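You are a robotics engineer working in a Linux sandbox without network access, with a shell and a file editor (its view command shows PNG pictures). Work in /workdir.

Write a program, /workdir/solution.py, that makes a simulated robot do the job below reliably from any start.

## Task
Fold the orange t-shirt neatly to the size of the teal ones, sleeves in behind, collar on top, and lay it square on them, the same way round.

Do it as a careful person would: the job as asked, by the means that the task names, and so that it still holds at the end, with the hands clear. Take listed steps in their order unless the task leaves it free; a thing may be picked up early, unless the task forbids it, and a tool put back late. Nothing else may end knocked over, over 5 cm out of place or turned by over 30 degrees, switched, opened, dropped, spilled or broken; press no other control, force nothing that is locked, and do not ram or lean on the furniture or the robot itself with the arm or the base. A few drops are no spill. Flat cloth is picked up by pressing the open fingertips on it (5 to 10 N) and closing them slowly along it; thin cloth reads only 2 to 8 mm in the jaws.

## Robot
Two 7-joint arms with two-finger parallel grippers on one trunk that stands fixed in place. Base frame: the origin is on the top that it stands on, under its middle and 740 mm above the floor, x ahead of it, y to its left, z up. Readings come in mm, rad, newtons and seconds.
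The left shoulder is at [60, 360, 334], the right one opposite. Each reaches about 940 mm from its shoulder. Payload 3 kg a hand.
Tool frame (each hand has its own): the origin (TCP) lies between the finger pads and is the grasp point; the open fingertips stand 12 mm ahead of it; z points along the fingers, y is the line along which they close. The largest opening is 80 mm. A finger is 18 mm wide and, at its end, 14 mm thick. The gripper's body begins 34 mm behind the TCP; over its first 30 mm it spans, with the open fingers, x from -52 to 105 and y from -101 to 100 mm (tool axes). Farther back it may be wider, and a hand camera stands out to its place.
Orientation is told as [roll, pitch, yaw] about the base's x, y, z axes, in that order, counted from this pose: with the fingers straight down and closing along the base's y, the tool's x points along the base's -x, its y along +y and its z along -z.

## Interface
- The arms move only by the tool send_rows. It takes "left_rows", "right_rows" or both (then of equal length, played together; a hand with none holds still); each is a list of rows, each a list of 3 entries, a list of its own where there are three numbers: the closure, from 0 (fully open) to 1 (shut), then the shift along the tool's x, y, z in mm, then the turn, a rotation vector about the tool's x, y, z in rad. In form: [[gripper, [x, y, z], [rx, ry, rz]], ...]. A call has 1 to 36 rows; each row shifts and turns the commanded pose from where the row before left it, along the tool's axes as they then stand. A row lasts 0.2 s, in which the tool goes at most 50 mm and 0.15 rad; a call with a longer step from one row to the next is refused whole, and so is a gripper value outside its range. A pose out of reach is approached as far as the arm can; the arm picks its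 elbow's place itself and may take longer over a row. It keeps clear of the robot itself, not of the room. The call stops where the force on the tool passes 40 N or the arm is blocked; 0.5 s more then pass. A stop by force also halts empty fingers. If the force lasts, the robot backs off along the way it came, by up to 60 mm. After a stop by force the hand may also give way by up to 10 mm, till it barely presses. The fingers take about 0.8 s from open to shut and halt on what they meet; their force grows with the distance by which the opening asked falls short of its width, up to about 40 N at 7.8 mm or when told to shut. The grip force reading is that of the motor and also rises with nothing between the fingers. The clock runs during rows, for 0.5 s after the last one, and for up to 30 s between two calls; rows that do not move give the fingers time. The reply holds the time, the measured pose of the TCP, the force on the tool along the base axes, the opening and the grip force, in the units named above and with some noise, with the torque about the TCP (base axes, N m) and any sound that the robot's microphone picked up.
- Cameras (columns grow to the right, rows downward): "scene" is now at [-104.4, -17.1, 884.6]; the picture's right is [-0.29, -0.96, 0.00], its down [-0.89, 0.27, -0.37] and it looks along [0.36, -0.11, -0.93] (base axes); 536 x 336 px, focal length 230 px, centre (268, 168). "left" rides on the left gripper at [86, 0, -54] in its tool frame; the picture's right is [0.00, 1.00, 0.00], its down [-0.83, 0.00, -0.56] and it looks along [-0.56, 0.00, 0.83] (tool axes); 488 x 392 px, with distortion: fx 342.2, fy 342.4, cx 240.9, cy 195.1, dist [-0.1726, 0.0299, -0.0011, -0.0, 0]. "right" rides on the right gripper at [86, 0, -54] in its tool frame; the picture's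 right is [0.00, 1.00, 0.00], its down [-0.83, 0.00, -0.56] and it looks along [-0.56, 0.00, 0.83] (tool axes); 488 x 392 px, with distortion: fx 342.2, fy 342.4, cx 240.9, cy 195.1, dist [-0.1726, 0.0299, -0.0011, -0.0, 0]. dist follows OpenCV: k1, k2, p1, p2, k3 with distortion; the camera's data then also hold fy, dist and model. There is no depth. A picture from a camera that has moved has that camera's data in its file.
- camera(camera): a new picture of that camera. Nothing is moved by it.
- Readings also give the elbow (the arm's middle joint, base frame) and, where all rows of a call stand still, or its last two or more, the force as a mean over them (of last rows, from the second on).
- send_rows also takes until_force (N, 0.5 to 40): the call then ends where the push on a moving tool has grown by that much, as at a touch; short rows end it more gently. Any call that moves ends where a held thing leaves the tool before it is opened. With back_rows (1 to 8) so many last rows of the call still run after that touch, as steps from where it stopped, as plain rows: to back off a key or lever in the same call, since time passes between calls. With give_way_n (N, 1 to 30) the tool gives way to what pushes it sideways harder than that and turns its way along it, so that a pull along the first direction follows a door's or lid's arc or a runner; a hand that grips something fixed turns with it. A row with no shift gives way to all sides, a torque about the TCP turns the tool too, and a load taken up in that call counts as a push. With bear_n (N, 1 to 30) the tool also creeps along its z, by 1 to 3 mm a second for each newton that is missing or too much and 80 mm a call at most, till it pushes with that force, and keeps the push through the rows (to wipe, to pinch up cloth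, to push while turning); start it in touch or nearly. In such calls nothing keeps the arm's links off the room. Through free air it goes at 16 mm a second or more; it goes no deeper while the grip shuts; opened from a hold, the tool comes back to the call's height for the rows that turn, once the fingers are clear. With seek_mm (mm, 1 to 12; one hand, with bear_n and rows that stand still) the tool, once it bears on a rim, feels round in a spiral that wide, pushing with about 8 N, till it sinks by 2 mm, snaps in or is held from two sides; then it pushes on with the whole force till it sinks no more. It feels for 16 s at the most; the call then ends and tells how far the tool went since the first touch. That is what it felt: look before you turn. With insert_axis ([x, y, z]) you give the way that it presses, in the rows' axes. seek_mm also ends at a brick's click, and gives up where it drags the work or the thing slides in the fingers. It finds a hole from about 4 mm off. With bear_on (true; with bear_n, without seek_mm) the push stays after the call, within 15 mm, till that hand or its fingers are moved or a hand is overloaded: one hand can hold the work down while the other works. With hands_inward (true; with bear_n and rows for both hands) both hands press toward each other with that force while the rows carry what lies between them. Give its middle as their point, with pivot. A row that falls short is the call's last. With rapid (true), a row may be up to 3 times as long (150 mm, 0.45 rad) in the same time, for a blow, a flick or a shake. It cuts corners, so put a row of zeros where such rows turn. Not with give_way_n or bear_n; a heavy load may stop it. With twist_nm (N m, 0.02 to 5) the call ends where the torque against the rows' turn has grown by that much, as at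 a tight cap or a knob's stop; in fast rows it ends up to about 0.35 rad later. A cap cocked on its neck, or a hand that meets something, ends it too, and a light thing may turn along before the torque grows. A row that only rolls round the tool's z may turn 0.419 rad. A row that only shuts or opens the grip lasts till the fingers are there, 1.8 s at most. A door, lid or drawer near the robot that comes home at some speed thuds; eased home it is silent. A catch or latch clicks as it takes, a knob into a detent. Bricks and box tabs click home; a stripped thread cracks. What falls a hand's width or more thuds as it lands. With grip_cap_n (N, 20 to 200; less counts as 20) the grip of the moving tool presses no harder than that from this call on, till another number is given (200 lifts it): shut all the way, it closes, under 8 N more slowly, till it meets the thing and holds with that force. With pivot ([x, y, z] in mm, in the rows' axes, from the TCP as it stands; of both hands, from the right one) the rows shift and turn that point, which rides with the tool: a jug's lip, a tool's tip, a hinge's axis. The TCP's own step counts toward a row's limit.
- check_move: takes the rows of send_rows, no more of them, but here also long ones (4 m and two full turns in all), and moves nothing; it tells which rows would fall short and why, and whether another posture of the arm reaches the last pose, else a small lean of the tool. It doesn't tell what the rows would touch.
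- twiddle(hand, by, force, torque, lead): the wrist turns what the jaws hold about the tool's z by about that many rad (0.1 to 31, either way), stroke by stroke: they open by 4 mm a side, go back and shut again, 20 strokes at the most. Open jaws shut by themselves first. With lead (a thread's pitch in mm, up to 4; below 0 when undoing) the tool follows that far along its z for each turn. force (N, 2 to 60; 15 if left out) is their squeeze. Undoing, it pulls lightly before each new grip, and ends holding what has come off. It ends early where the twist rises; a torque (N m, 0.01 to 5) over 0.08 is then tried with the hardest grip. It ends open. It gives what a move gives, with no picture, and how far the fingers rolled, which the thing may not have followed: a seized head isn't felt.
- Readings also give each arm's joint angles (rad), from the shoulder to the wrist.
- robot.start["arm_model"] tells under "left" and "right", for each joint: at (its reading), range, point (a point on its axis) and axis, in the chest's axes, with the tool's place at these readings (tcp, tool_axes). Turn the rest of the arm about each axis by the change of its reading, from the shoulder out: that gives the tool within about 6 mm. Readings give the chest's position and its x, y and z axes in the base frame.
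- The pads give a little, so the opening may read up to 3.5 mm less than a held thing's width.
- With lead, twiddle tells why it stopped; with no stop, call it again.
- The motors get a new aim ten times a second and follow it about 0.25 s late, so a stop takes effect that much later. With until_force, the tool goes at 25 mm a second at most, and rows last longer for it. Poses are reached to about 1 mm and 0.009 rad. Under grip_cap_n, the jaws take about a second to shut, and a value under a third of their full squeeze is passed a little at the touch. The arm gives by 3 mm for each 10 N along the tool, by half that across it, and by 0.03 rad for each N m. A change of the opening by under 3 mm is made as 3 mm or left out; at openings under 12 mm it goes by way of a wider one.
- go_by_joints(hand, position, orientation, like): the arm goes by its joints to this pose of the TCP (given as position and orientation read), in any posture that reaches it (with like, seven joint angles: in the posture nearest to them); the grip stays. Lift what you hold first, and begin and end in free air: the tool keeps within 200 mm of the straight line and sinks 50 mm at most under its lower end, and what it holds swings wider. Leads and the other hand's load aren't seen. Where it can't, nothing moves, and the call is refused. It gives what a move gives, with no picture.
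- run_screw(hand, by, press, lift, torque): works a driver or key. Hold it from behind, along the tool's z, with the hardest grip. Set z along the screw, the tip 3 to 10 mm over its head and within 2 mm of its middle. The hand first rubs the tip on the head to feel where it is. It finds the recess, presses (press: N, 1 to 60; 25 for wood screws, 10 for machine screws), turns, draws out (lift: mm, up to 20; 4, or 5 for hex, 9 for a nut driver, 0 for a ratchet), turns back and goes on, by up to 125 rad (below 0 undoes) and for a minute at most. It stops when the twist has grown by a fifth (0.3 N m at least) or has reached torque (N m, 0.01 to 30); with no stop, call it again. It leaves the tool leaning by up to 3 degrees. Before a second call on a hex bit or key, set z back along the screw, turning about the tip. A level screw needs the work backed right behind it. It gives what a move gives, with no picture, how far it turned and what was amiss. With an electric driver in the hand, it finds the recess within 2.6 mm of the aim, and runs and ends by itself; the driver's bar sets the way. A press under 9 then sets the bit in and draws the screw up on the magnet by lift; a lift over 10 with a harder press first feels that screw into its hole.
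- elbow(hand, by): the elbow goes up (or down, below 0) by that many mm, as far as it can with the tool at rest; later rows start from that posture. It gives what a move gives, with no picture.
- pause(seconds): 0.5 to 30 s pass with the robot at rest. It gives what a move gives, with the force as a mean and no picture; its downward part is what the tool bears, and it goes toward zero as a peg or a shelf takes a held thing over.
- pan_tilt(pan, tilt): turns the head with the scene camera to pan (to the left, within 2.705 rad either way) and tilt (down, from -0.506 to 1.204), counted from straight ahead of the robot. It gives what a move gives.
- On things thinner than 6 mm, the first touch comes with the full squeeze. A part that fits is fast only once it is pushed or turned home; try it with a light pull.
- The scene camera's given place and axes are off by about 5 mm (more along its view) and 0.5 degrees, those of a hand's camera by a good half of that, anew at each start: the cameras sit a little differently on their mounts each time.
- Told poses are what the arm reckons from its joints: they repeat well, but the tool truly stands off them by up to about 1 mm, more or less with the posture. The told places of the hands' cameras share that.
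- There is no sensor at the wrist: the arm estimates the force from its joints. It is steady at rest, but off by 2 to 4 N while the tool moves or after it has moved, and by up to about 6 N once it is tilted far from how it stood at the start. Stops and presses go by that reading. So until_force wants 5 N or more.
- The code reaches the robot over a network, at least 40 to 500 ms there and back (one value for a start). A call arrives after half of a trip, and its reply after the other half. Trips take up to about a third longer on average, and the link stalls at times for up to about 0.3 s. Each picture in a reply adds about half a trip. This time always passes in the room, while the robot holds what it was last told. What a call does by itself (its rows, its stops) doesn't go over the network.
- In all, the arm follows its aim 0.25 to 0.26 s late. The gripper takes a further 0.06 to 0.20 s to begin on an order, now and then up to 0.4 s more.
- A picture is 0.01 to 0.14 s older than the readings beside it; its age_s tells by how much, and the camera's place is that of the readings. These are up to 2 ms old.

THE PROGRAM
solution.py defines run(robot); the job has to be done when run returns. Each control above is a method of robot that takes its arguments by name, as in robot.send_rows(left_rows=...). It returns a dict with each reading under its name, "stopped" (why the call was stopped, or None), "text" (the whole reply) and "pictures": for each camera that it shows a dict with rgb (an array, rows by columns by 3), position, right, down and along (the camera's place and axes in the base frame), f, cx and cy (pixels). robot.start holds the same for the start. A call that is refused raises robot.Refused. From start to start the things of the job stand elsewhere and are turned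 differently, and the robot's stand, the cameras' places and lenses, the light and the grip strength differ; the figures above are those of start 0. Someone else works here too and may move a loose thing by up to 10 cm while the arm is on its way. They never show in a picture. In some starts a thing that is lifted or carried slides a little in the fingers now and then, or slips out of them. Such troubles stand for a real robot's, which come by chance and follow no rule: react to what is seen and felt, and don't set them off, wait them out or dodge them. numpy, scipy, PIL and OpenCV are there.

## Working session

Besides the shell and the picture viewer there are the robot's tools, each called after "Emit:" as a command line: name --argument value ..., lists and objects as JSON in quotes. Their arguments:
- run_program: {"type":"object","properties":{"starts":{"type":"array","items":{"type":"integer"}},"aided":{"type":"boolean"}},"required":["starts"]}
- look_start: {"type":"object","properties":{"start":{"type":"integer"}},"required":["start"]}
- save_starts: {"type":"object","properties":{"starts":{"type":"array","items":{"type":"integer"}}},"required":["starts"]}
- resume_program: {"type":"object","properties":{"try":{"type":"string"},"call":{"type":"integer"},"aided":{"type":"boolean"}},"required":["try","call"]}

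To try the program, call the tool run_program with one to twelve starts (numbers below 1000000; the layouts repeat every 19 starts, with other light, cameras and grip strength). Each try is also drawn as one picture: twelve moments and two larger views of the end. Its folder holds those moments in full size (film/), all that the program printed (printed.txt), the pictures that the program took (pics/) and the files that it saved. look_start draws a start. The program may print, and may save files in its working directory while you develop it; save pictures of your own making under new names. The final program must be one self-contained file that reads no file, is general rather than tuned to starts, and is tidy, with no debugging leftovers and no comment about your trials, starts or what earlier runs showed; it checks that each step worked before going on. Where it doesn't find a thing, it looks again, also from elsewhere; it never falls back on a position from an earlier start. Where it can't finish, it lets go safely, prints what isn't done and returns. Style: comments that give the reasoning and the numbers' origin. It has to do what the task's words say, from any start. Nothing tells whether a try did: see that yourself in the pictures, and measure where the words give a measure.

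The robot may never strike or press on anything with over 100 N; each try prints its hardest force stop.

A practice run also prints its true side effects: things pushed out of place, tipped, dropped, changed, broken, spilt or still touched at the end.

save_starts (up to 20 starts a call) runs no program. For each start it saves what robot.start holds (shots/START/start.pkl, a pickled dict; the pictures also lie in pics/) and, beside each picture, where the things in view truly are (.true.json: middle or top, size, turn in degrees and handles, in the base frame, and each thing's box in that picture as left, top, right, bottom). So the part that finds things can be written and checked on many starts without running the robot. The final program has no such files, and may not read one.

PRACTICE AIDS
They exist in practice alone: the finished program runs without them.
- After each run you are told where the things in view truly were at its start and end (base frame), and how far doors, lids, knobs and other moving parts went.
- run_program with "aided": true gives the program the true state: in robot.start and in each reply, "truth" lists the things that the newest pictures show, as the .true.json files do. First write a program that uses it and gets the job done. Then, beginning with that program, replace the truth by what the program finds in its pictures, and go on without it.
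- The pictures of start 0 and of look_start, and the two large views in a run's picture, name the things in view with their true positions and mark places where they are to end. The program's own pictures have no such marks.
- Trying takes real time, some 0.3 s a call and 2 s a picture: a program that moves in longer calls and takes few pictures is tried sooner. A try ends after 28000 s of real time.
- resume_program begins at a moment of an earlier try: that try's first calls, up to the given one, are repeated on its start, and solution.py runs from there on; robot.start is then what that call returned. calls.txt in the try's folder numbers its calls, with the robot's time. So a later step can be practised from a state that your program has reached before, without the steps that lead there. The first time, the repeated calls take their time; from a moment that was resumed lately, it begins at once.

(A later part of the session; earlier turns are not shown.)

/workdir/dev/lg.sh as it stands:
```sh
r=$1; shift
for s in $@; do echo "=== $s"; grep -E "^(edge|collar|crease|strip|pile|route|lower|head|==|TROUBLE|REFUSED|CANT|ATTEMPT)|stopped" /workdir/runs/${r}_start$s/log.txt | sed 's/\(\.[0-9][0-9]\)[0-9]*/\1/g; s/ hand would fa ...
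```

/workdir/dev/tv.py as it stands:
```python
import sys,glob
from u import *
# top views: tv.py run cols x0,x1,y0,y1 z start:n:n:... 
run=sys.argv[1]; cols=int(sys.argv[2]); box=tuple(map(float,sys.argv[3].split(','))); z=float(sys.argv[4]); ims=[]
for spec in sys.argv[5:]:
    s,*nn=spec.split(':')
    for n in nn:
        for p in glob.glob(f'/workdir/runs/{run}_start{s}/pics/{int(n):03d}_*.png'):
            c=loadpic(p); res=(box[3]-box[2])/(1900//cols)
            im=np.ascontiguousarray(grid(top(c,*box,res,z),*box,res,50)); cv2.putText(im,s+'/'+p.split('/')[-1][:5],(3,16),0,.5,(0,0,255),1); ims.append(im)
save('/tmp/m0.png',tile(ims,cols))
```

```bash
cd /workdir; sh dev/lg.sh 065 76 77 78 79 83 84; tail -5 runs/065_start76/log.txt | cut -c1-400
```

```text
=== 76
edge 491.0 True -100.0 [287.91 260.25]
pile [287.88, 260.44, -0.04] goal [290.0, 354.25, -0.04] 217.0 179.0
route 294 [('l', 1, 0.45, 0, 94, [291.91, 354.17, -0.04])]
pile [292.61, 352.24, -0.07] goal [290.0, 354.25, -0.04] 217.0 179.0
== out
== flat
collar [431.         -97.17] 1.11e-16 0.80 
crease -1 [90.82 91.67]
crease -1 [93.49 82.82]
collar [431.07 -97.17] 1.11e-16 1.12 
crease 1 [97.17 97.17]
crease 1 [89.17 87.17]
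collar [431.22 -97.17] 1.11e-16 1.19 
strip -95.88 97.17
== sleeves
pile [292.61, 352.24, -0.07] goal [346.0, 140.82, -0.03] 217.0 179.0
route 966 [('l', 3, 0.3, 0, 210, [282.53, 142.73, -0.03]), ('r', 0, 0.3, 0, 64, [346.0, 140.82, -0.03])]
pile [286.25, 141.41, 0.03] goal [346.0, 140.82, -0.03] 217.0 178.0
route 466 [('r', 0, 0.3, 0, 60, [345.96, 142.63, 0.02])]
pile [349.83, 142.41, 0.05] goal [346.0, 140.82, -0.03] 217.0 178.0
== beside
head error [-0.56 -0.23] 36204.0
collar [431.77 -97.17] 1.11e-16 1.19 
lower half 26 [-87. 116.]
lower half 21 [-94. 102.]
edges [-9. -2. 19.  3.] collar [107.  -4.] 0.06 4.7
== folded
edges [ 1. -2. 19.  3.] collar [123.   4.] -0.14 2.6
edges [ 2. -4. 19.  3.] collar [123.   6.] -0.14 2.2
pile [349.83, 142.41, 0.05] goal [287.88, 260.44, -0.04] 217.0 178.0
route 578 [('l', 1, 0.45, 0, 115, [349.63, 257.67, -0.04]), ('l', 2, 0.45, 0, 62, [287.88, 260.44, -0.04])]
pile [337.03, 259.4, -0.05] goal [287.88, 260.44, -0.04] 237.0 213.0
route 249 [('l', 2, 0.45, 0, 49, [287.94, 261.71, -0.04])]
pile [261.84, 263.81, -0.02] goal [287.88, 260.44, -0.04] 237.0 214.0
route 1250 [('l', 1, 0.45, 0, 45, [271.32, 307.8, -0.4]), ('l', 1, 0.45, 0, 93, [287.5, 399.46, 0.05]), ('l', 3, 0.45, 0, 139, [287.88, 260.44, -0.04])]
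pile [273.42, 306.19, -0.4] goal [287.88, 260.44, -0.04] 236.0 215.0
route 729 [('l', 1, 0.45, 0, 82, [287.28, 386.6, 0.05]), ('l', 3, 0.45, 0, 126, [287.88, 260.44, -0.04])]
pile [286.88, 388.18, 0.06] goal [287.88, 260.44, -0.04] 237.0 214.0
route 361 [('l', 3, 0.45, 0, 128, [280.11, 260.85, -0.16])]
pile [285.76, 258.62, -0.1] goal [287.88, 260.44, -0.04] 237.0 211.0
== home
=== 77
edge 492.0 True -100.0 [288.64 470.64]
== flat
collar [444.20 -63.62] 0.07 2.94 
crease -1 [101.24  98.77 ]
crease -1 [94.49 86.74]
collar [442.28       -63.62] 0.05 1.93 
crease 1 [ 98.38  103.83]
crease 1 [92.61 87.96]
collar [442.37 -63.62] 0.07 1.74 
strip -106.18 98.30
== sleeves
pile [288.87, 470.41, 0.06] goal [347.0, 166.37, -0.03] 215.0 177.0
route 1058 [('l', 3, 0.45, 0, 45, [294.91, 425.82, 0.21]), ('l', 3, 0.45, 0, 260, [318.18, 167.24, -0.03]), ('r', 0, 0.3, 0, 29, [347.0, 166.37, -0.03])]
pile [299.23, 428.69, 0.27] goal [347.0, 166.37, -0.03] 215.0 178.0
route 504 [('l', 3, 0.45, 0, 266, [337.58, 165.0, 0.02])]
pile [338.89, 166.68, 0.06] goal [347.0, 166.37, -0.03] 215.0 178.0
== beside
head error [2.42 6.87] 38808.0
collar [442.24 -63.62] 0.07 1.80 
lower half 37 [-102.  104.]
lower half 29 [-90.  87.]
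edges [-22.  -5.   4.   4.] collar [90. 16.] 0.24 6.6
== folded
edges [ 0. -6. -2.  4.] collar [123.   6.] 0.04 2.2
edges [ 2. -7. -2.  3.] collar [124.   4.] 0.02 2.6
pile [338.89, 166.68, 0.06] goal [288.87, 470.41, 0.06] 215.0 178.0
route 747 [('l', 1, 0.45, 0, 306, [319.89, 472.3, 0.06]), ('l', 2, 0.45, 0, 31, [288.87, 470.41, 0.06])]
pile [317.07, 330.85, 0.01] goal [288.87, 470.41, 0.06] 231.0 189.0
route 585 [('l', 1, 0.45, 0, 141, [312.48, 471.82, 0.06]), ('l', 2, 0.45, 0, 24, [288.87, 470.41, 0.06])]
pile [317.07, 466.88, -0.0] goal [288.87, 470.41, 0.06] 232.0 188.0
route 228 [('l', 2, 0.45, 0, 28, [288.87, 466.91, -0.0])]
pile [269.64, 466.42, -0.01] goal [288.87, 470.41, 0.06] 231.0 189.0
== home
=== 78
edge 495.0 True -100.0 [298.28 428.08]
== flat
collar [444.76 -80.61] 0.05 0.77 
crease -1 [86.62 86.67]
collar [444.51 -80.61] 0.05 0.86 
crease 1 [93.15 93.68]
crease 1 [92.55 86.32]
collar [444.44 -80.61] 0.05 0.90 
strip -93.38 95.94
== sleeves
pile [298.32, 428.11, 0.02] goal [350.0, 149.39, -0.03] 213.0 177.0
route 955 [('l', 3, 0.45, 0, 277, [296.62, 150.99, -0.03]), ('r', 0, 0.3, 0, 53, [350.0, 149.39, -0.03])]
pile [295.35, 149.03, 0.03] goal [350.0, 149.39, -0.03] 214.0 176.0
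route 430 [('r', 0, 0.3, 0, 55, [349.98, 150.19, 0.02])]
pile [361.4, 150.7, 0.04] goal [350.0, 149.39, -0.03] 213.0 176.0
== beside
head error [-2.42 -0.28] 36512.0
collar [444.58 -80.61] 0.05 0.90 
lower half 35 [-101.   56.]
edges [-25.  -0.   3.   7.] collar [ 97. -10.] 0.02 3.8
== folded
edges [-4. -1.  3.  6.] collar [118.  10.] -0.08 2.5
edges [-2. -2.  5.  6.] collar [118.  12.] -0.12 1.7
pile [361.4, 150.7, 0.04] goal [298.32, 428.11, 0.02] 213.0 176.0
route 732 [('l', 1, 0.45, 0, 279, [351.36, 429.53, 0.04]), ('l', 2, 0.45, 0, 53, [298.32, 428.11, 0.02])]
pile [347.76, 424.9, -0.01] goal [298.32, 428.11, 0.02] 231.0 200.0
route 250 [('l', 2, 0.45, 0, 49, [298.33, 424.75, 0.02])]
pile [289.91, 425.28, 0.01] goal [298.32, 428.11, 0.02] 230.0 200.0
== home
=== 79
edge 494.0 True -100.0 [283.31 492.69]
== flat
collar [ 434.         -100.30] 1.11e-16 1.08 
crease -1 [91.69 89.69]
collar [ 434.25 -100.30] 1.11e-16 1.08 
crease 1 [98.30 98.30]
crease 1 [92.35 86.76 ]
collar [ 434.2        -100.30] 1.11e-16 1.24 
strip -99.69 95.49
== sleeves
pile [283.63, 491.94, -0.52] goal [349.0, 121.69, -0.03] 216.0 178.0
route 905 [('l', 0, 0.45, 0.35, 169, [430.0, 407.79, -0.52]), ('l', 3, 0.3, 0, 297, [349.0, 121.69, -0.03])]
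pile [360.22, 442.6, -0.56] goal [349.0, 121.69, -0.03] 216.0 178.0
route 813 [('l', 0, 0.45, 0.35, 85, [432.21, 397.95, -0.56]), ('l', 3, 0.3, 0, 289, [349.0, 121.69, -0.03])]
send t=186.1 r=1134 l [308 475  11] F-1 g1.6 u58 q[-0.5  0.2 -0.1  2.8  1.3  0.6 -2.3] stopped in row 8 (left hand): the force on the tool passed its limit at 40 N (the readings
pile [414.21, 405.14, -0.57] goal [349.0, 121.69, -0.03] 216.0 178.0
route 538 [('l', 3, 0.3, 0, 291, [340.65, 123.88, 0.06])]
pile [358.96, 270.57, -0.2] goal [349.0, 121.69, -0.03] 216.0 177.0
route 350 [('l', 3, 0.45, 0, 149, [338.32, 123.19, -0.07])]
pile [341.44, 126.08, -0.02] goal [349.0, 121.69, -0.03] 215.0 178.0
== beside
head error [3.72 5.85] 37044.0
collar [ 434.33 -100.30] 1.11e-16 1.16 
lower half 38 [-102.  102.]
lower half 35 [-99.  97.]
edges [-20.   1.   4.   9.] collar [ 99. -14.] -0.02 5.0
== folded
edges [-0.  0.  3.  9.] collar [123.   4.] -0.1 2.8
edges [ 1. -0.  4.  9.] collar [124.   4.] -0.08 1.9
pile [341.44, 126.08, -0.02] goal [283.63, 491.94, -0.52] 215.0 178.0
route 855 [('l', 1, 0.3, 0, 320, [396.1, 441.49, -0.32]), ('l', 2, 0.45, 0, 123, [283.63, 491.94, -0.52])]
pile [355.66, 300.7, -0.21] goal [283.63, 491.94, -0.52] 238.0 205.0
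route 683 [('l', 1, 0.45, 0, 155, [387.83, 452.05, -0.21]), ('l', 2, 0.45, 0, 112, [283.63, 491.94, -0.52])]
pile [387.59, 451.39, -0.24] goal [283.63, 491.94, -0.52] 239.0 206.0
route 316 [('l', 2, 0.45, 0, 111, [281.78, 486.34, -0.4])]
pile [270.37, 488.68, -0.38] goal [283.63, 491.94, -0.52] 238.0 207.0
== home
=== 83
edge 351.0 True -0.8 [138.22 567.38]
== flat
collar [328.00 -11.63] -0.01 2.94 
crease -1 [91.98 90.62]
crease -1 [95.71  0.       ]
collar [328.00 -13.63] -0.01 2.54 
crease 1 [102.04 108.63]
crease 1 [90.39 90.56]
crease 1 [90.36 84.67]
collar [327.76 -13.63] 1.11e-16 2.60 
strip -116.00 93.63
TROUBLE a sleeve has fallen back out
== aside
== home
=== 84
edge 494.0 True -100.0 [277.56 465.92]
== flat
collar [438.00 -92.59] 0.01 1.95 
crease -1 [99.96 98.43]
crease -1 [94.25 86.60]
collar [437.92 -92.59] 1.11e-16 1.86 
crease 1 [91.16 91.40]
crease 1 [90.59 86.59]
collar [438.12 -92.59] 1.11e-16 1.56 
strip -97.40 98.59
== sleeves
pile [278.79, 465.76, -0.14] goal [349.0, 149.4, -0.03] 215.0 177.0
route 1272 [('l', 3, 0.45, 0, 90, [279.7, 375.77, 0.16]), ('l', 3, 0.45, 0, 225, [294.33, 151.04, -0.03]), ('r', 0, 0.3, 0, 55, [349.0, 149.4, -0.03])]
pile [281.31, 374.53, 0.23] goal [349.0, 149.4, -0.03] 215.0 177.0
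route 884 [('l', 3, 0.45, 0, 225, [303.72, 150.76, -0.03]), ('r', 0, 0.3, 0, 45, [349.0, 149.4, -0.03])]
pile [309.24, 148.08, 0.02] goal [349.0, 149.4, -0.03] 215.0 177.0
route 395 [('r', 0, 0.3, 0, 40, [349.01, 148.86, 0.02])]
pile [356.43, 149.51, 0.05] goal [349.0, 149.4, -0.03] 215.0 177.0
== beside
head error [ 4.66  -0.47] 37144.0
collar [438.62 -90.59] 0.01 1.46 
lower half 27 [-83.  69.]
edges [-29.  -4.  -7.  -3.] collar [89. -8.] -0.14 5.4
== folded
edges [-13.  -4.  -6.  -4.] collar [109.  16.] -0.04 3.5
edges [-11.  -5.  -7.  -2.] collar [113.   8.] 0.0 3.0
pile [356.43, 149.51, 0.05] goal [278.79, 465.76, -0.14] 215.0 177.0
route 792 [('l', 1, 0.45, 0, 306, [363.51, 455.63, -0.1]), ('l', 2, 0.45, 0, 85, [278.79, 465.76, -0.14])]
pile [348.59, 309.18, -0.03] goal [278.79, 465.76, -0.14] 222.0 182.0
route 630 [('l', 1, 0.45, 0, 150, [353.41, 459.33, -0.03]), ('l', 2, 0.45, 0, 75, [278.79, 465.76, -0.14])]
pile [355.18, 447.86, -0.05] goal [278.79, 465.76, -0.14] 222.0 183.0
route 281 [('l', 2, 0.45, 0, 78, [277.8, 455.05, -0.14])]
pile [265.18, 451.87, -0.07] goal [278.79, 465.76, -0.14] 222.0 183.0
== home
pic left [[252, 261, 51], [223, 364, 53], [288, 247, 51], [260, 287, 50]] [181.0, 280.0, 38.0] 0.32 80.0
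  teal [301.0, 257.0, 31.0] 83.0
  teal [293.0, 262.0, 10.0] 82.0
pile [285.76, 258.62, -0.1] goal [287.88, 260.44, -0.04] 237.0 211.0
== home
```

```bash
cd /workdir; sh dev/lg.sh 065 85 88 89 90 91 93; for s in 76 77 78 79 84 85 89 90 91 93; do echo $s $(ls runs/065_start$s/pics/ | grep -E 'right.png' | tail -4); done
```

```text
=== 85
edge 496.0 True -100.0 [317.89 251.01]
pile [317.51, 250.51, -0.03] goal [317.9, 353.26, -0.03] 219.0 181.0
route 303 [('l', 1, 0.45, 0, 103, [320.15, 353.2, -0.03])]
pile [320.51, 354.4, -0.03] goal [317.9, 353.26, -0.03] 220.0 181.0
== out
== flat
collar [447.         -95.85] 1.11e-16 1.89 
crease -1 [  0.         104.14]
crease -1 [88.14 87.12]
collar [448.66 -91.85] 1.11e-16 2.41 
crease 1 [99.85 99.85]
crease 1 [93.72 85.92]
collar [448.47 -91.85] 0.01 2.25 
strip -107.60 100.78
== sleeves
pile [320.51, 354.4, -0.03] goal [351.0, 134.14, -0.03] 220.0 181.0
route 862 [('l', 3, 0.45, 0, 219, [313.54, 135.3, -0.03]), ('r', 0, 0.3, 0, 37, [351.0, 134.14, -0.03])]
pile [316.35, 137.28, 0.03] goal [351.0, 134.14, -0.03] 220.0 182.0
route 409 [('r', 0, 0.3, 0, 35, [350.92, 138.02, 0.02])]
pile [364.21, 138.1, 0.04] goal [351.0, 134.14, -0.03] 219.0 181.0
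== beside
head error [ 2.87 -0.30] 39008.0
collar [448.         -91.85] 1.11e-16 2.26 
lower half 30 [-90. 128.]
lower half 25 [-90.  86.]
edges [-14.  -7.  10.   5.] collar [110.   0.] 0.0 5.2
== folded
edges [-12.  -7.   8.   6.] collar [111.  10.] 0.0 3.9
edges [ 30. -52.   9.   8.] collar [137.  20.] -0.22 4.8
pile [364.21, 138.1, 0.04] goal [317.51, 250.51, -0.03] 219.0 181.0
route 558 [('l', 1, 0.45, 0, 111, [363.19, 249.37, -0.03]), ('l', 2, 0.45, 0, 46, [317.51, 250.51, -0.03])]
pile [341.19, 250.15, -0.1] goal [317.51, 250.51, -0.03] 258.0 205.0
route 225 [('l', 2, 0.45, 0, 24, [317.69, 252.37, -0.09])]
pile [295.39, 255.09, -0.15] goal [317.51, 250.51, -0.03] 257.0 205.0
route 948 [('l', 1, 0.45, 0, 45, [305.29, 298.99, -0.3]), ('l', 1, 0.45, 0, 94, [319.06, 392.16, 0.0]), ('l', 3, 0.45, 0, 142, [317.51, 250.51, -0.03])]
pile [302.85, 297.23, -0.39] goal [317.51, 250.51, -0.03] 259.0 205.0
route 681 [('l', 1, 0.45, 0, 86, [320.8, 381.46, -0.03]), ('l', 3, 0.45, 0, 131, [317.51, 250.51, -0.03])]
pile [327.87, 380.88, -0.1] goal [317.51, 250.51, -0.03] 259.0 206.0
route 331 [('l', 3, 0.45, 0, 131, [311.76, 251.23, -0.15])]
pile [314.07, 249.05, -0.13] goal [317.51, 250.51, -0.03] 259.0 206.0
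== home
=== 88
edge 395.0 True -36.0 [209.22 166.44]
pile [208.99, 166.13, -0.39] goal [290.0, 445.98, -0.39] 214.0 176.0
TROUBLE there is no way to slide the pile
SHUT 3.1 right joints allow a turn about the tool's z of: [3.49, -3.84] | stops so far: 1, the hardest at 41 N | stopped in row 1 (right hand): the force on the tool passed its limit at 41 N
send t=47.5 r=192 r [ 252 -127   12] F9 g8.1 u41 q[ 0.8  0.2  0.   2.9 -0.6  0.2 -0.2] stopped in row 1 (right hand): the force on the tool passed its limit at 41 N (the reading
== aside
pile [209.08, 166.35, -0.39] goal [290.0, 446.12, -0.39] 213.0 176.0
TROUBLE there is no way to slide the pile
== home
=== 89
edge 495.0 True -100.0 [300.50 480.20]
== flat
collar [439.12 -87.62] 0.01 2.72 
crease -1 [  0.         109.31]
crease -1 [88.88 85.43]
collar [438.84 -85.62] 1.11e-16 2.49 
crease 1 [95.62 97.62]
crease 1 [87.48 87.67]
collar [448.19 -93.62] 0.01 1.83 
strip -90.25 100.90
== sleeves
pile [300.4, 480.84, -0.38] goal [350.0, 152.38, -0.03] 214.0 176.0
route 874 [('l', 0, 0.45, 0.35, 116, [408.74, 438.14, -0.38]), ('l', 3, 0.3, 0, 292, [350.0, 152.38, -0.03])]
send t=183.5 r=1167 l [191 524  11] F1 g0.0 u30 q[-0.9  0.2 -0.2  2.9  1.1  0.6 -2.5] stopped in row 4 (left hand): the force on the tool passed its limit at 40 N (the readings
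pile [312.17, 475.71, -0.37] goal [350.0, 152.38, -0.03] 214.0 176.0
route 862 [('l', 0, 0.3, 0.35, 104, [408.55, 437.81, -0.37]), ('l', 3, 0.3, 0, 291, [350.0, 152.38, -0.03])]
pile [415.39, 434.64, -0.34] goal [350.0, 152.38, -0.03] 214.0 176.0
route 491 [('l', 3, 0.45, 0, 290, [349.72, 152.44, -0.12])]
pile [377.8, 294.59, -0.16] goal [350.0, 152.38, -0.03] 214.0 176.0
route 345 [('l', 3, 0.45, 0, 145, [357.69, 151.3, -0.12])]
pile [360.66, 151.07, -0.06] goal [350.0, 152.38, -0.03] 214.0 176.0
== beside
head error [ 0.72 10.92] 40068.0
collar [448.19 -93.62] 0.01 1.92 
lower half 34 [-97. 111.]
lower half 33 [-100.  103.]
lower half 30 [-98. 101.]
edges [-17.   6.  14.   5.] collar [98.  8.] -0.14 3.9
== folded
edges [-2.  6. 14.  5.] collar [115.  12.] -0.22 4.0
edges [-0.  5. 15.  5.] collar [117.  20.] -0.24 2.3
pile [360.66, 151.07, -0.06] goal [300.4, 480.84, -0.38] 214.0 176.0
route 813 [('l', 1, 0.45, 0, 303, [399.91, 451.12, -0.21]), ('l', 2, 0.45, 0, 104, [300.4, 480.84, -0.38])]
pile [374.46, 317.95, -0.18] goal [300.4, 480.84, -0.38] 243.0 211.0
route 644 [('l', 1, 0.45, 0, 128, [406.91, 441.52, -0.33]), ('l', 2, 0.45, 0, 114, [300.4, 480.84, -0.38])]
pile [408.38, 442.25, -0.38] goal [300.4, 480.84, -0.38] 242.0 212.0
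route 315 [('l', 2, 0.45, 0, 115, [301.78, 484.35, -0.38])]
pile [291.68, 489.64, -0.38] goal [300.4, 480.84, -0.38] 242.0 211.0
== home
=== 90
edge 397.0 True -37.6 [ 83.06 583.35]
REFUSED go_by_joints right [267. 153. 390.] it found no way there; nothing moved
== flat
collar [339.52 -22.37] 0.05 3.54 
crease -1 [109.13   0.       ]
crease -1 [91.17 88.85]
collar [339.12 -22.37] 0.05 3.07 
crease 1 [100.21 103.06]
crease 1 [92.33 86.41]
collar [339.36 -22.37] 0.05 2.79 
strip -110.32 99.32
== sleeves
pile [83.05, 583.54, -0.33] goal [315.0, 199.63, -0.03] 215.0 176.0
route 1255 [('l', 0, 0.45, 0.35, 250, [319.67, 502.86, -0.33]), ('l', 3, 0.45, 0, 124, [306.8, 379.04, 0.12]), ('l', 3, 0.45, 0, 180, [315.0, 199.63, -0.03])]
send t=185.8 r=1176 l [ 80 585  12] F-0 g0.0 u-27 q[-1.8  0.2  0.2  2.9  0.5  0.6  0.8] stopped in row 12 (left hand): the force on the tool passed its limit at 40 N (the reading
pile [197.69, 533.6, -0.4] goal [315.0, 199.63, -0.03] 214.0 176.0
route 1396 [('l', 2, 0.45, 0, 90, [110.54, 556.07, -0.1]), ('l', 0, 0.45, 0.35, 228, [337.09, 532.79, -0.1]), ('l', 3, 0.45, 0, 334, [315.0, 199.63, -0.03])]
send t=197.0 r=1188 l [281 531   8] F3 g80.0 u55 q[-0.7  0.3  0.1  2.8 -0.8  0.5 -0.1] stopped in row 6 (left hand): the force on the tool passed its limit at 40 N (the readings
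pile [166.68, 546.8, -0.35] goal [315.0, 199.63, -0.03] 216.0 177.0
route 1206 [('l', 0, 0.45, 0.35, 160, [316.74, 491.29, -0.35]), ('l', 3, 0.45, 0, 70, [307.7, 421.77, 0.1]), ('l', 3, 0.45, 0, 222, [315.0, 199.63, -0.03])]
pile [244.37, 512.3, -0.36] goal [315.0, 199.63, -0.03] 214.0 176.0
route 1102 [('l', 0, 0.45, 0.35, 90, [328.51, 480.33, -0.36]), ('l', 3, 0.45, 0, 130, [310.67, 351.98, 0.09]), ('l', 3, 0.45, 0, 152, [315.0, 199.63, -0.03])]
pile [331.44, 473.41, -0.39] goal [315.0, 199.63, -0.03] 213.0 176.0
route 748 [('l', 3, 0.45, 0, 113, [312.73, 362.47, 0.06]), ('l', 3, 0.45, 0, 163, [315.0, 199.63, -0.03])]
pile [315.05, 364.1, 0.13] goal [315.0, 199.63, -0.03] 213.0 176.0
route 373 [('l', 3, 0.45, 0, 164, [315.72, 199.63, -0.12])]
pile [320.66, 198.58, -0.04] goal [315.0, 199.63, -0.03] 212.0 175.0
== beside
head error [ 8.14 10.83] 39048.0
collar [339.52 -22.37] 0.05 2.87 
lower half 22 [-129.  105.]
lower half 20 [-115.  100.]
lower half 21 [-103.  107.]
lower half 22 [-117.   81.]
edges [-20.  -5.   6.  26.] collar [102.  12.] 0.08 3.1
== folded
edges [-6. -5.  6. 26.] collar [117.   6.] 0.0 3.3
edges [-4. -5.  5. 26.] collar [118.   8.] -0.04 1.8
pile [320.66, 198.58, -0.04] goal [83.05, 583.54, -0.33] 212.0 175.0
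route 1098 [('l', 1, 0.45, 0, 360, [309.71, 558.15, 0.11]), ('l', 2, 0.45, 0, 228, [83.05, 583.54, -0.33])]
pile [316.94, 372.71, -0.04] goal [83.05, 583.54, -0.33] 231.0 202.0
route 914 [('l', 1, 0.45, 0, 204, [295.41, 575.79, 0.26]), ('l', 2, 0.45, 0, 213, [83.05, 583.54, -0.33])]
pile [308.32, 573.59, 0.12] goal [83.05, 583.54, -0.33] 231.0 195.0
route 455 [('l', 2, 0.45, 0, 225, [83.04, 583.32, -0.21])]
pile [70.2, 577.72, -0.19] goal [83.05, 583.54, -0.33] 228.0 211.0
== home
=== 91
edge 395.0 True -36.0 [171.92 539.03]
REFUSED go_by_joints right [276. 191. 390.] it found no way there; nothing moved
== flat
collar [340.24       -31.36] 0.01 2.70 
crease -1 [111.48   0.        ]
crease -1 [91.20 88.52]
collar [342.19 -27.36] 0.01 2.90 
crease 1 [92.29 87.65]
collar [340.97 -31.36] 0.01 2.22 
strip -103.81 104.18
== sleeves
pile [171.99, 539.32, -0.13] goal [315.0, 190.64, -0.03] 213.0 176.0
route 1038 [('l', 0, 0.45, 0.35, 170, [340.65, 517.87, -0.13]), ('l', 3, 0.45, 0, 328, [315.0, 190.64, -0.03])]
send t=194.3 r=1230 l [109 547  11] F1 g0.0 u-19 q[-1.7  0.2  0.2  3.   0.9  0.5  0.7] stopped in row 8 (left hand): the force on the tool passed its limit at 40 N (the readings
pile [240.14, 528.48, -0.11] goal [315.0, 190.64, -0.03] 212.0 175.0
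route 975 [('l', 0, 0.45, 0.35, 99, [338.5, 517.25, -0.11]), ('l', 3, 0.45, 0, 327, [315.0, 190.64, -0.03])]
pile [346.2, 512.67, -0.1] goal [315.0, 190.64, -0.03] 212.0 175.0
route 553 [('l', 3, 0.45, 0, 324, [310.95, 191.08, -0.12])]
pile [328.1, 333.94, -0.05] goal [315.0, 190.64, -0.03] 211.0 175.0
route 360 [('l', 3, 0.45, 0, 144, [315.82, 190.57, -0.12])]
pile [317.26, 187.02, -0.06] goal [315.0, 190.64, -0.03] 211.0 175.0
== beside
head error [3.59 4.87] 37880.0
collar [340.97 -31.36] 0.01 2.11 
lower half 21 [-95.  86.]
edges [-32.   1.   9.  -0.] collar [89.  8.] 0.08 3.4
== folded
edges [-15.   0.   9.  -0.] collar [106.  -0.] 0.06 2.6
edges [-10.  -4.   9.   2.] collar [111.   8.] 0.04 1.2
pile [317.26, 187.02, -0.06] goal [171.99, 539.32, -0.13] 211.0 175.0
route 923 [('l', 1, 0.45, 0, 360, [286.34, 545.59, 0.24]), ('l', 2, 0.45, 0, 115, [171.99, 539.32, -0.13])]
pile [311.52, 361.43, 0.08] goal [171.99, 539.32, -0.13] 222.0 202.0
route 755 [('l', 1, 0.45, 0, 186, [283.03, 545.01, 0.23]), ('l', 2, 0.45, 0, 111, [171.99, 539.32, -0.13])]
pile [285.99, 538.47, 0.22] goal [171.99, 539.32, -0.13] 222.0 202.0
route 341 [('l', 2, 0.45, 0, 114, [172.03, 536.66, -0.19])]
pile [160.03, 531.79, -0.1] goal [171.99, 539.32, -0.13] 221.0 202.0
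== home
=== 93
edge 441.0 True -72.80 [245.37  571.82]
REFUSED go_by_joints right [346. 229. 390.] it found no way there; nothing moved
== flat
collar [389.53 -45.51] 0.07 1.04 
crease -1 [93.13 90.86]
crease -1 [92.14  86.82]
collar [389.41 -45.51] 0.05 1.06 
crease 1 [88.52 89.12]
collar [388.98 -45.51] 0.05 0.90 
strip -93.77 99.11
== sleeves
pile [245.43, 571.71, -0.02] goal [315.0, 172.49, -0.03] 215.0 178.0
route 970 [('l', 0, 0.45, 0.35, 80, [324.92, 570.13, -0.02]), ('l', 3, 0.45, 0, 398, [315.0, 172.49, -0.03])]
pile [333.17, 567.71, -0.03] goal [315.0, 172.49, -0.03] 215.0 178.0
route 640 [('l', 3, 0.45, 0, 395, [303.69, 173.33, -0.12])]
pile [322.98, 370.64, -0.03] goal [315.0, 172.49, -0.03] 215.0 177.0
route 432 [('l', 3, 0.45, 0, 198, [307.98, 173.02, -0.12])]
pile [310.74, 171.77, -0.09] goal [315.0, 172.49, -0.03] 215.0 178.0
== beside
head error [-7.08  1.78] 38008.0
collar [389.02 -45.51] 0.05 1.13 
lower half 29 [-96.  78.]
TROUBLE a hand fell short of its goal
jump t=266.6 r=1955 l [256 334  39] F1 g43.6 u-18 q[-1.6  1.2  1.2  2.6 -1.   1.5 -0.6] stopped (left hand): the force on the tool passed its limit at 40 N (the readings are from
jump t=271.3 r=1972 l [254 335  39] F-2 g43.6 u-11 q[-1.6  1.2  1.2  2.7 -1.   1.5 -0.6] stopped (left hand): the force on the tool passed its limit at 40 N (the readings are from
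REFUSED go_by_joints right [418. 204. 450.] it found no way there; nothing moved
REFUSED go_by_joints right [418. 204. 450.] it found no way there; nothing moved
SHUT 1.0 right joints allow a turn about the tool's z of: [3.66, -3.84] | stops so far: 3, the hardest at 40 N | stopped in row 1 (right hand): the force on the tool passed its limit at 40 N
send t=282.7 r=1992 r [300 -72   0] F-1 g50.4 u64 q[ 0.9  0.4  0.   2.7 -0.   0.  -0.7] stopped in row 1 (right hand): the force on the tool passed its limit at 40 N (the reading
SHUT 1.1 right joints allow a turn about the tool's z of: [3.66, -3.84] | stops so far: 4, the hardest at 40 N | stopped in row 1 (right hand): the force on the tool passed its limit at 40 N
send t=283.8 r=1993 r [300 -71   0] F-0 g21.0 u64 q[ 0.9  0.4  0.   2.7 -0.   0.  -0.7] stopped in row 1 (right hand): the force on the tool passed its limit at 40 N (the reading
TROUBLE a pinch came up empty
pile [310.74, 171.77, -0.09] goal [245.43, 571.71, -0.02] 215.0 178.0
route 915 [('l', 1, 0.45, 0, 401, [315.71, 573.21, 0.06]), ('l', 2, 0.45, 0, 70, [245.43, 571.71, -0.02])]
send t=299.2 r=2105 l [304  33  54] F5 g79.8 u31 q[ 1.2  0.3 -0.1  2.4 -0.3  0.8 -0.4] stopped in row 4 (left hand): the force on the tool passed its limit at 50 N (the readings
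pile [273.5, 72.0, -0.22] goal [245.43, 571.71, -0.02] 232.0 203.0
route 1019 [('l', 1, 0.45, 0, 503, [306.86, 573.67, 0.08]), ('l', 2, 0.45, 0, 61, [245.43, 571.71, -0.02])]
pile [318.83, 342.07, -0.18] goal [245.43, 571.71, -0.02] 232.0 210.0
route 726 [('l', 1, 0.45, 0, 234, [326.4, 575.67, 0.12]), ('l', 2, 0.45, 0, 81, [245.43, 571.71, -0.02])]
pile [332.23, 583.2, -0.02] goal [245.43, 571.71, -0.02] 234.0 213.0
route 288 [('l', 2, 0.45, 0, 87, [245.31, 582.16, 0.04])]
pile [232.19, 586.72, -0.08] goal [245.43, 571.71, -0.02] 233.0 212.0
== home
76 153_right.png 183_right.png 189_right.png 195_right.png
77 132_right.png 164_right.png 170_right.png 176_right.png
78 134_right.png 162_right.png 168_right.png 174_right.png
79 147_right.png 178_right.png 184_right.png 190_right.png
84 146_right.png 173_right.png 179_right.png 185_right.png
85 152_right.png 182_right.png 188_right.png 194_right.png
89 153_right.png 189_right.png 195_right.png 201_right.png
90 169_right.png 207_right.png 213_right.png 219_right.png
91 155_right.png 184_right.png 189_right.png 195_right.png
93 140_right.png 172_right.png 177_right.png 181_right.png
```

```bash
cd /workdir/dev; python tv.py 065 6 180,520,-30,330 60 76:183:189:195 77:164:170:176 78:162:168:174 79:178:184:190 84:173:179:185 85:182:188:194 89:189:195:201 90:207:213:219 91:184:189:195
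```

```text
(no output)
```

View /tmp/m0.png

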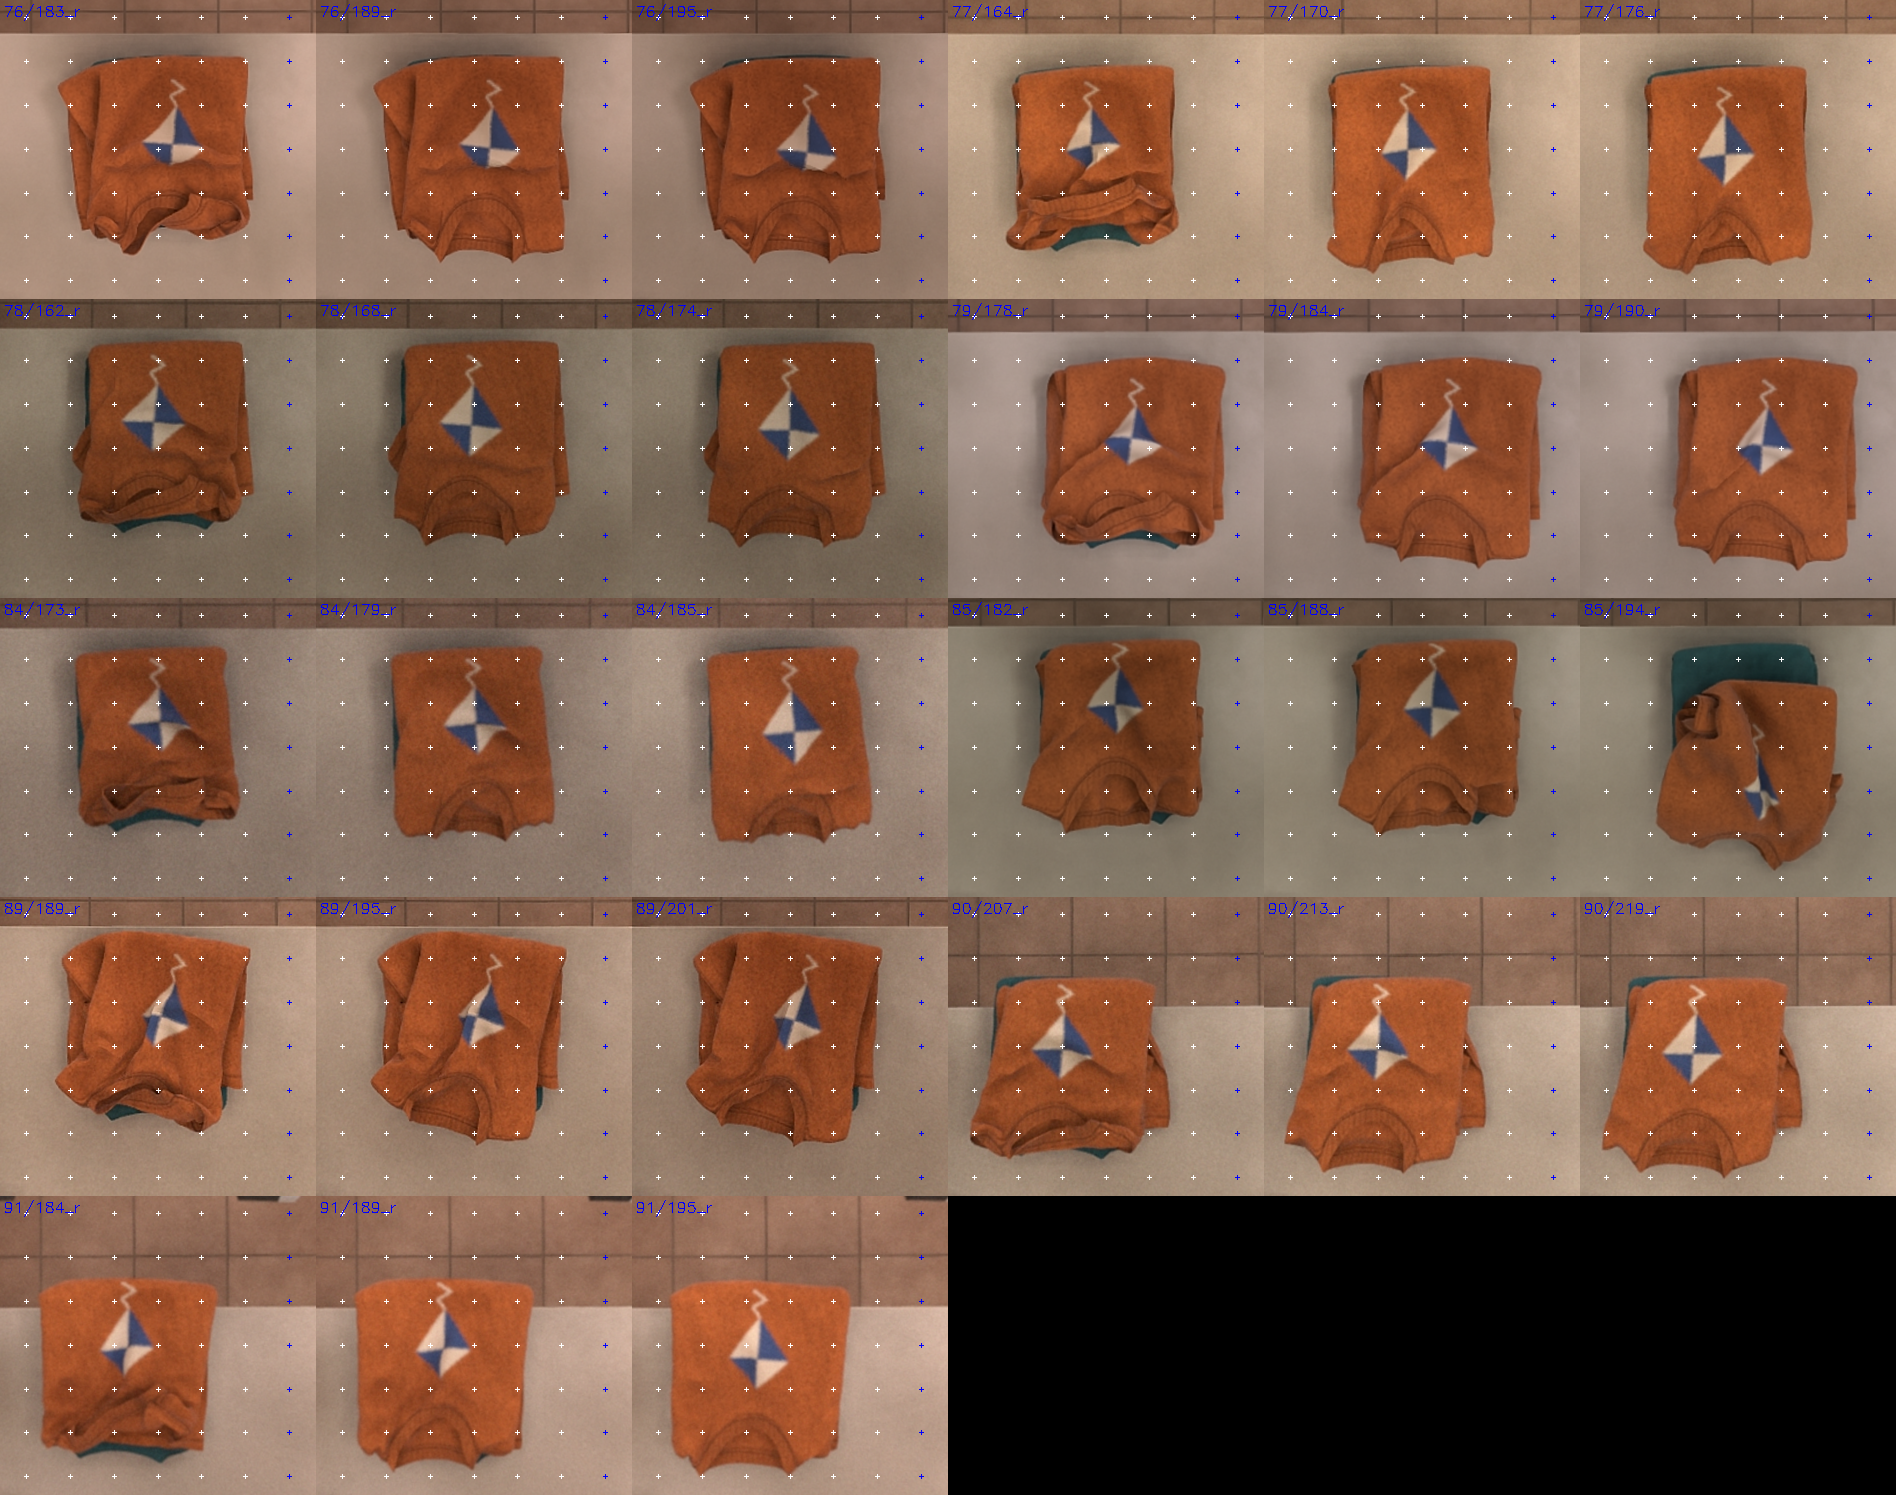

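```bash
cd /workdir/dev; ls ../runs/065_start79/film | head -30; cat fv.py; grep -E "^pic" ../runs/065_start79/log.txt | tail -12; python - <<'E'
from PIL import Image
print(Image.open('/workdir/runs/065_start79/film.png').size)
E
```

```text
00_0s.png
01_18s.png
02_43s.png
03_69s.png
04_86s.png
05_112s.png
06_134s.png
07_176s.png
08_210s.png
09_258s.png
10_287s.png
11_350s.png
import sys,glob
from u import *
# first high hand view after the last fold scene picture: fv.py run cols starts..
ims=[]; run=sys.argv[1]; cols=int(sys.argv[2])
for s in sys.argv[3:]:
    s,*nn=s.split(':')
    d=f'/workdir/runs/{run}_start{s}'
    ps=sorted(glob.glob(d+'/pics/*.png'))
    for p in ps:
        n=int(p.split('/')[-1][:3])
        if str(n) not in nn: continue
        c=loadpic(p)
        im=top(c,-100,700,-300,800,2,45).astype(float)
        m=(im[...,0]>1.6*im[...,1]+5)&(im[...,1]>1.3*im[...,2])
        r,k=np.argwhere(m).mean(0); x=700-2*r; y=800-2*k
        box=(x-170,x+170,y-170,y+170); res=340/(1900//cols)
        im=grid(top(c,*box,res,45),*box,res,50)[:int(338/res),:int(338/res)]; im=np.ascontiguousarray(im); cv2.putText(im,s+'/'+p.split('/')[-1][:5],(3,16),0,.5,(0,0,255),1); ims.append(im)
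save('/tmp/m0.png',tile(ims,cols))
pic left [[233, -164, 46], [208, -61, 15], [345, -138, 22], [323, -76, 16]] [426.0, -101.0, 2.0] 0.36 81.0
pic scene [[233, -164, 46], [208, -61, 15], [345, -138, 22], [323, -76, 16]] [426.0, -101.0, 2.0] 0.36 81.0
pic right [[233, -164, 46], [208, -61, 15], [345, -138, 22], [323, -76, 16]] [426.0, -101.0, 2.0] 0.36 81.0
pic left [[233, -164, 46], [208, -61, 15], [345, -138, 22], [323, -76, 16]] [426.0, -101.0, 2.0] 0.36 81.0
pic scene [[285, 86, 57], [285, 242, 8], [536, 106, 156], [543, 143, 160]] [590.0, 126.0, 196.0] 0.44 228.0
pic scene [[282, 92, 57], [286, 238, 9], [535, 106, 156], [543, 143, 161]] [591.0, 127.0, 197.0] 0.43 229.0
pic right [[278, 87, 51], [279, 236, 4], [327, 121, 46], [313, 156, 51]] [284.0, 141.0, 62.0] 0.28 95.0
pic right [[278, 87, 51], [279, 236, 4], [327, 121, 46], [312, 156, 51]] [225.0, 136.0, 43.0] 0.31 79.0
pic right [[278, 87, 51], [279, 236, 4], [327, 121, 46], [312, 156, 51]] [225.0, 136.0, 43.0] 0.32 78.0
pic left [[290, 275, 51], [318, 417, 3], [345, 300, 46], [337, 336, 51]] [247.0, 332.0, 43.0] 0.31 78.0
pic left [[322, 427, 51], [352, 568, 3], [377, 451, 46], [370, 487, 51]] [280.0, 485.0, 43.0] 0.31 78.0
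pic left [[202, 473, 51], [253, 610, 3], [260, 489, 46], [258, 526, 51]] [169.0, 536.0, 43.0] 0.32 78.0
(1280, 1000)
```

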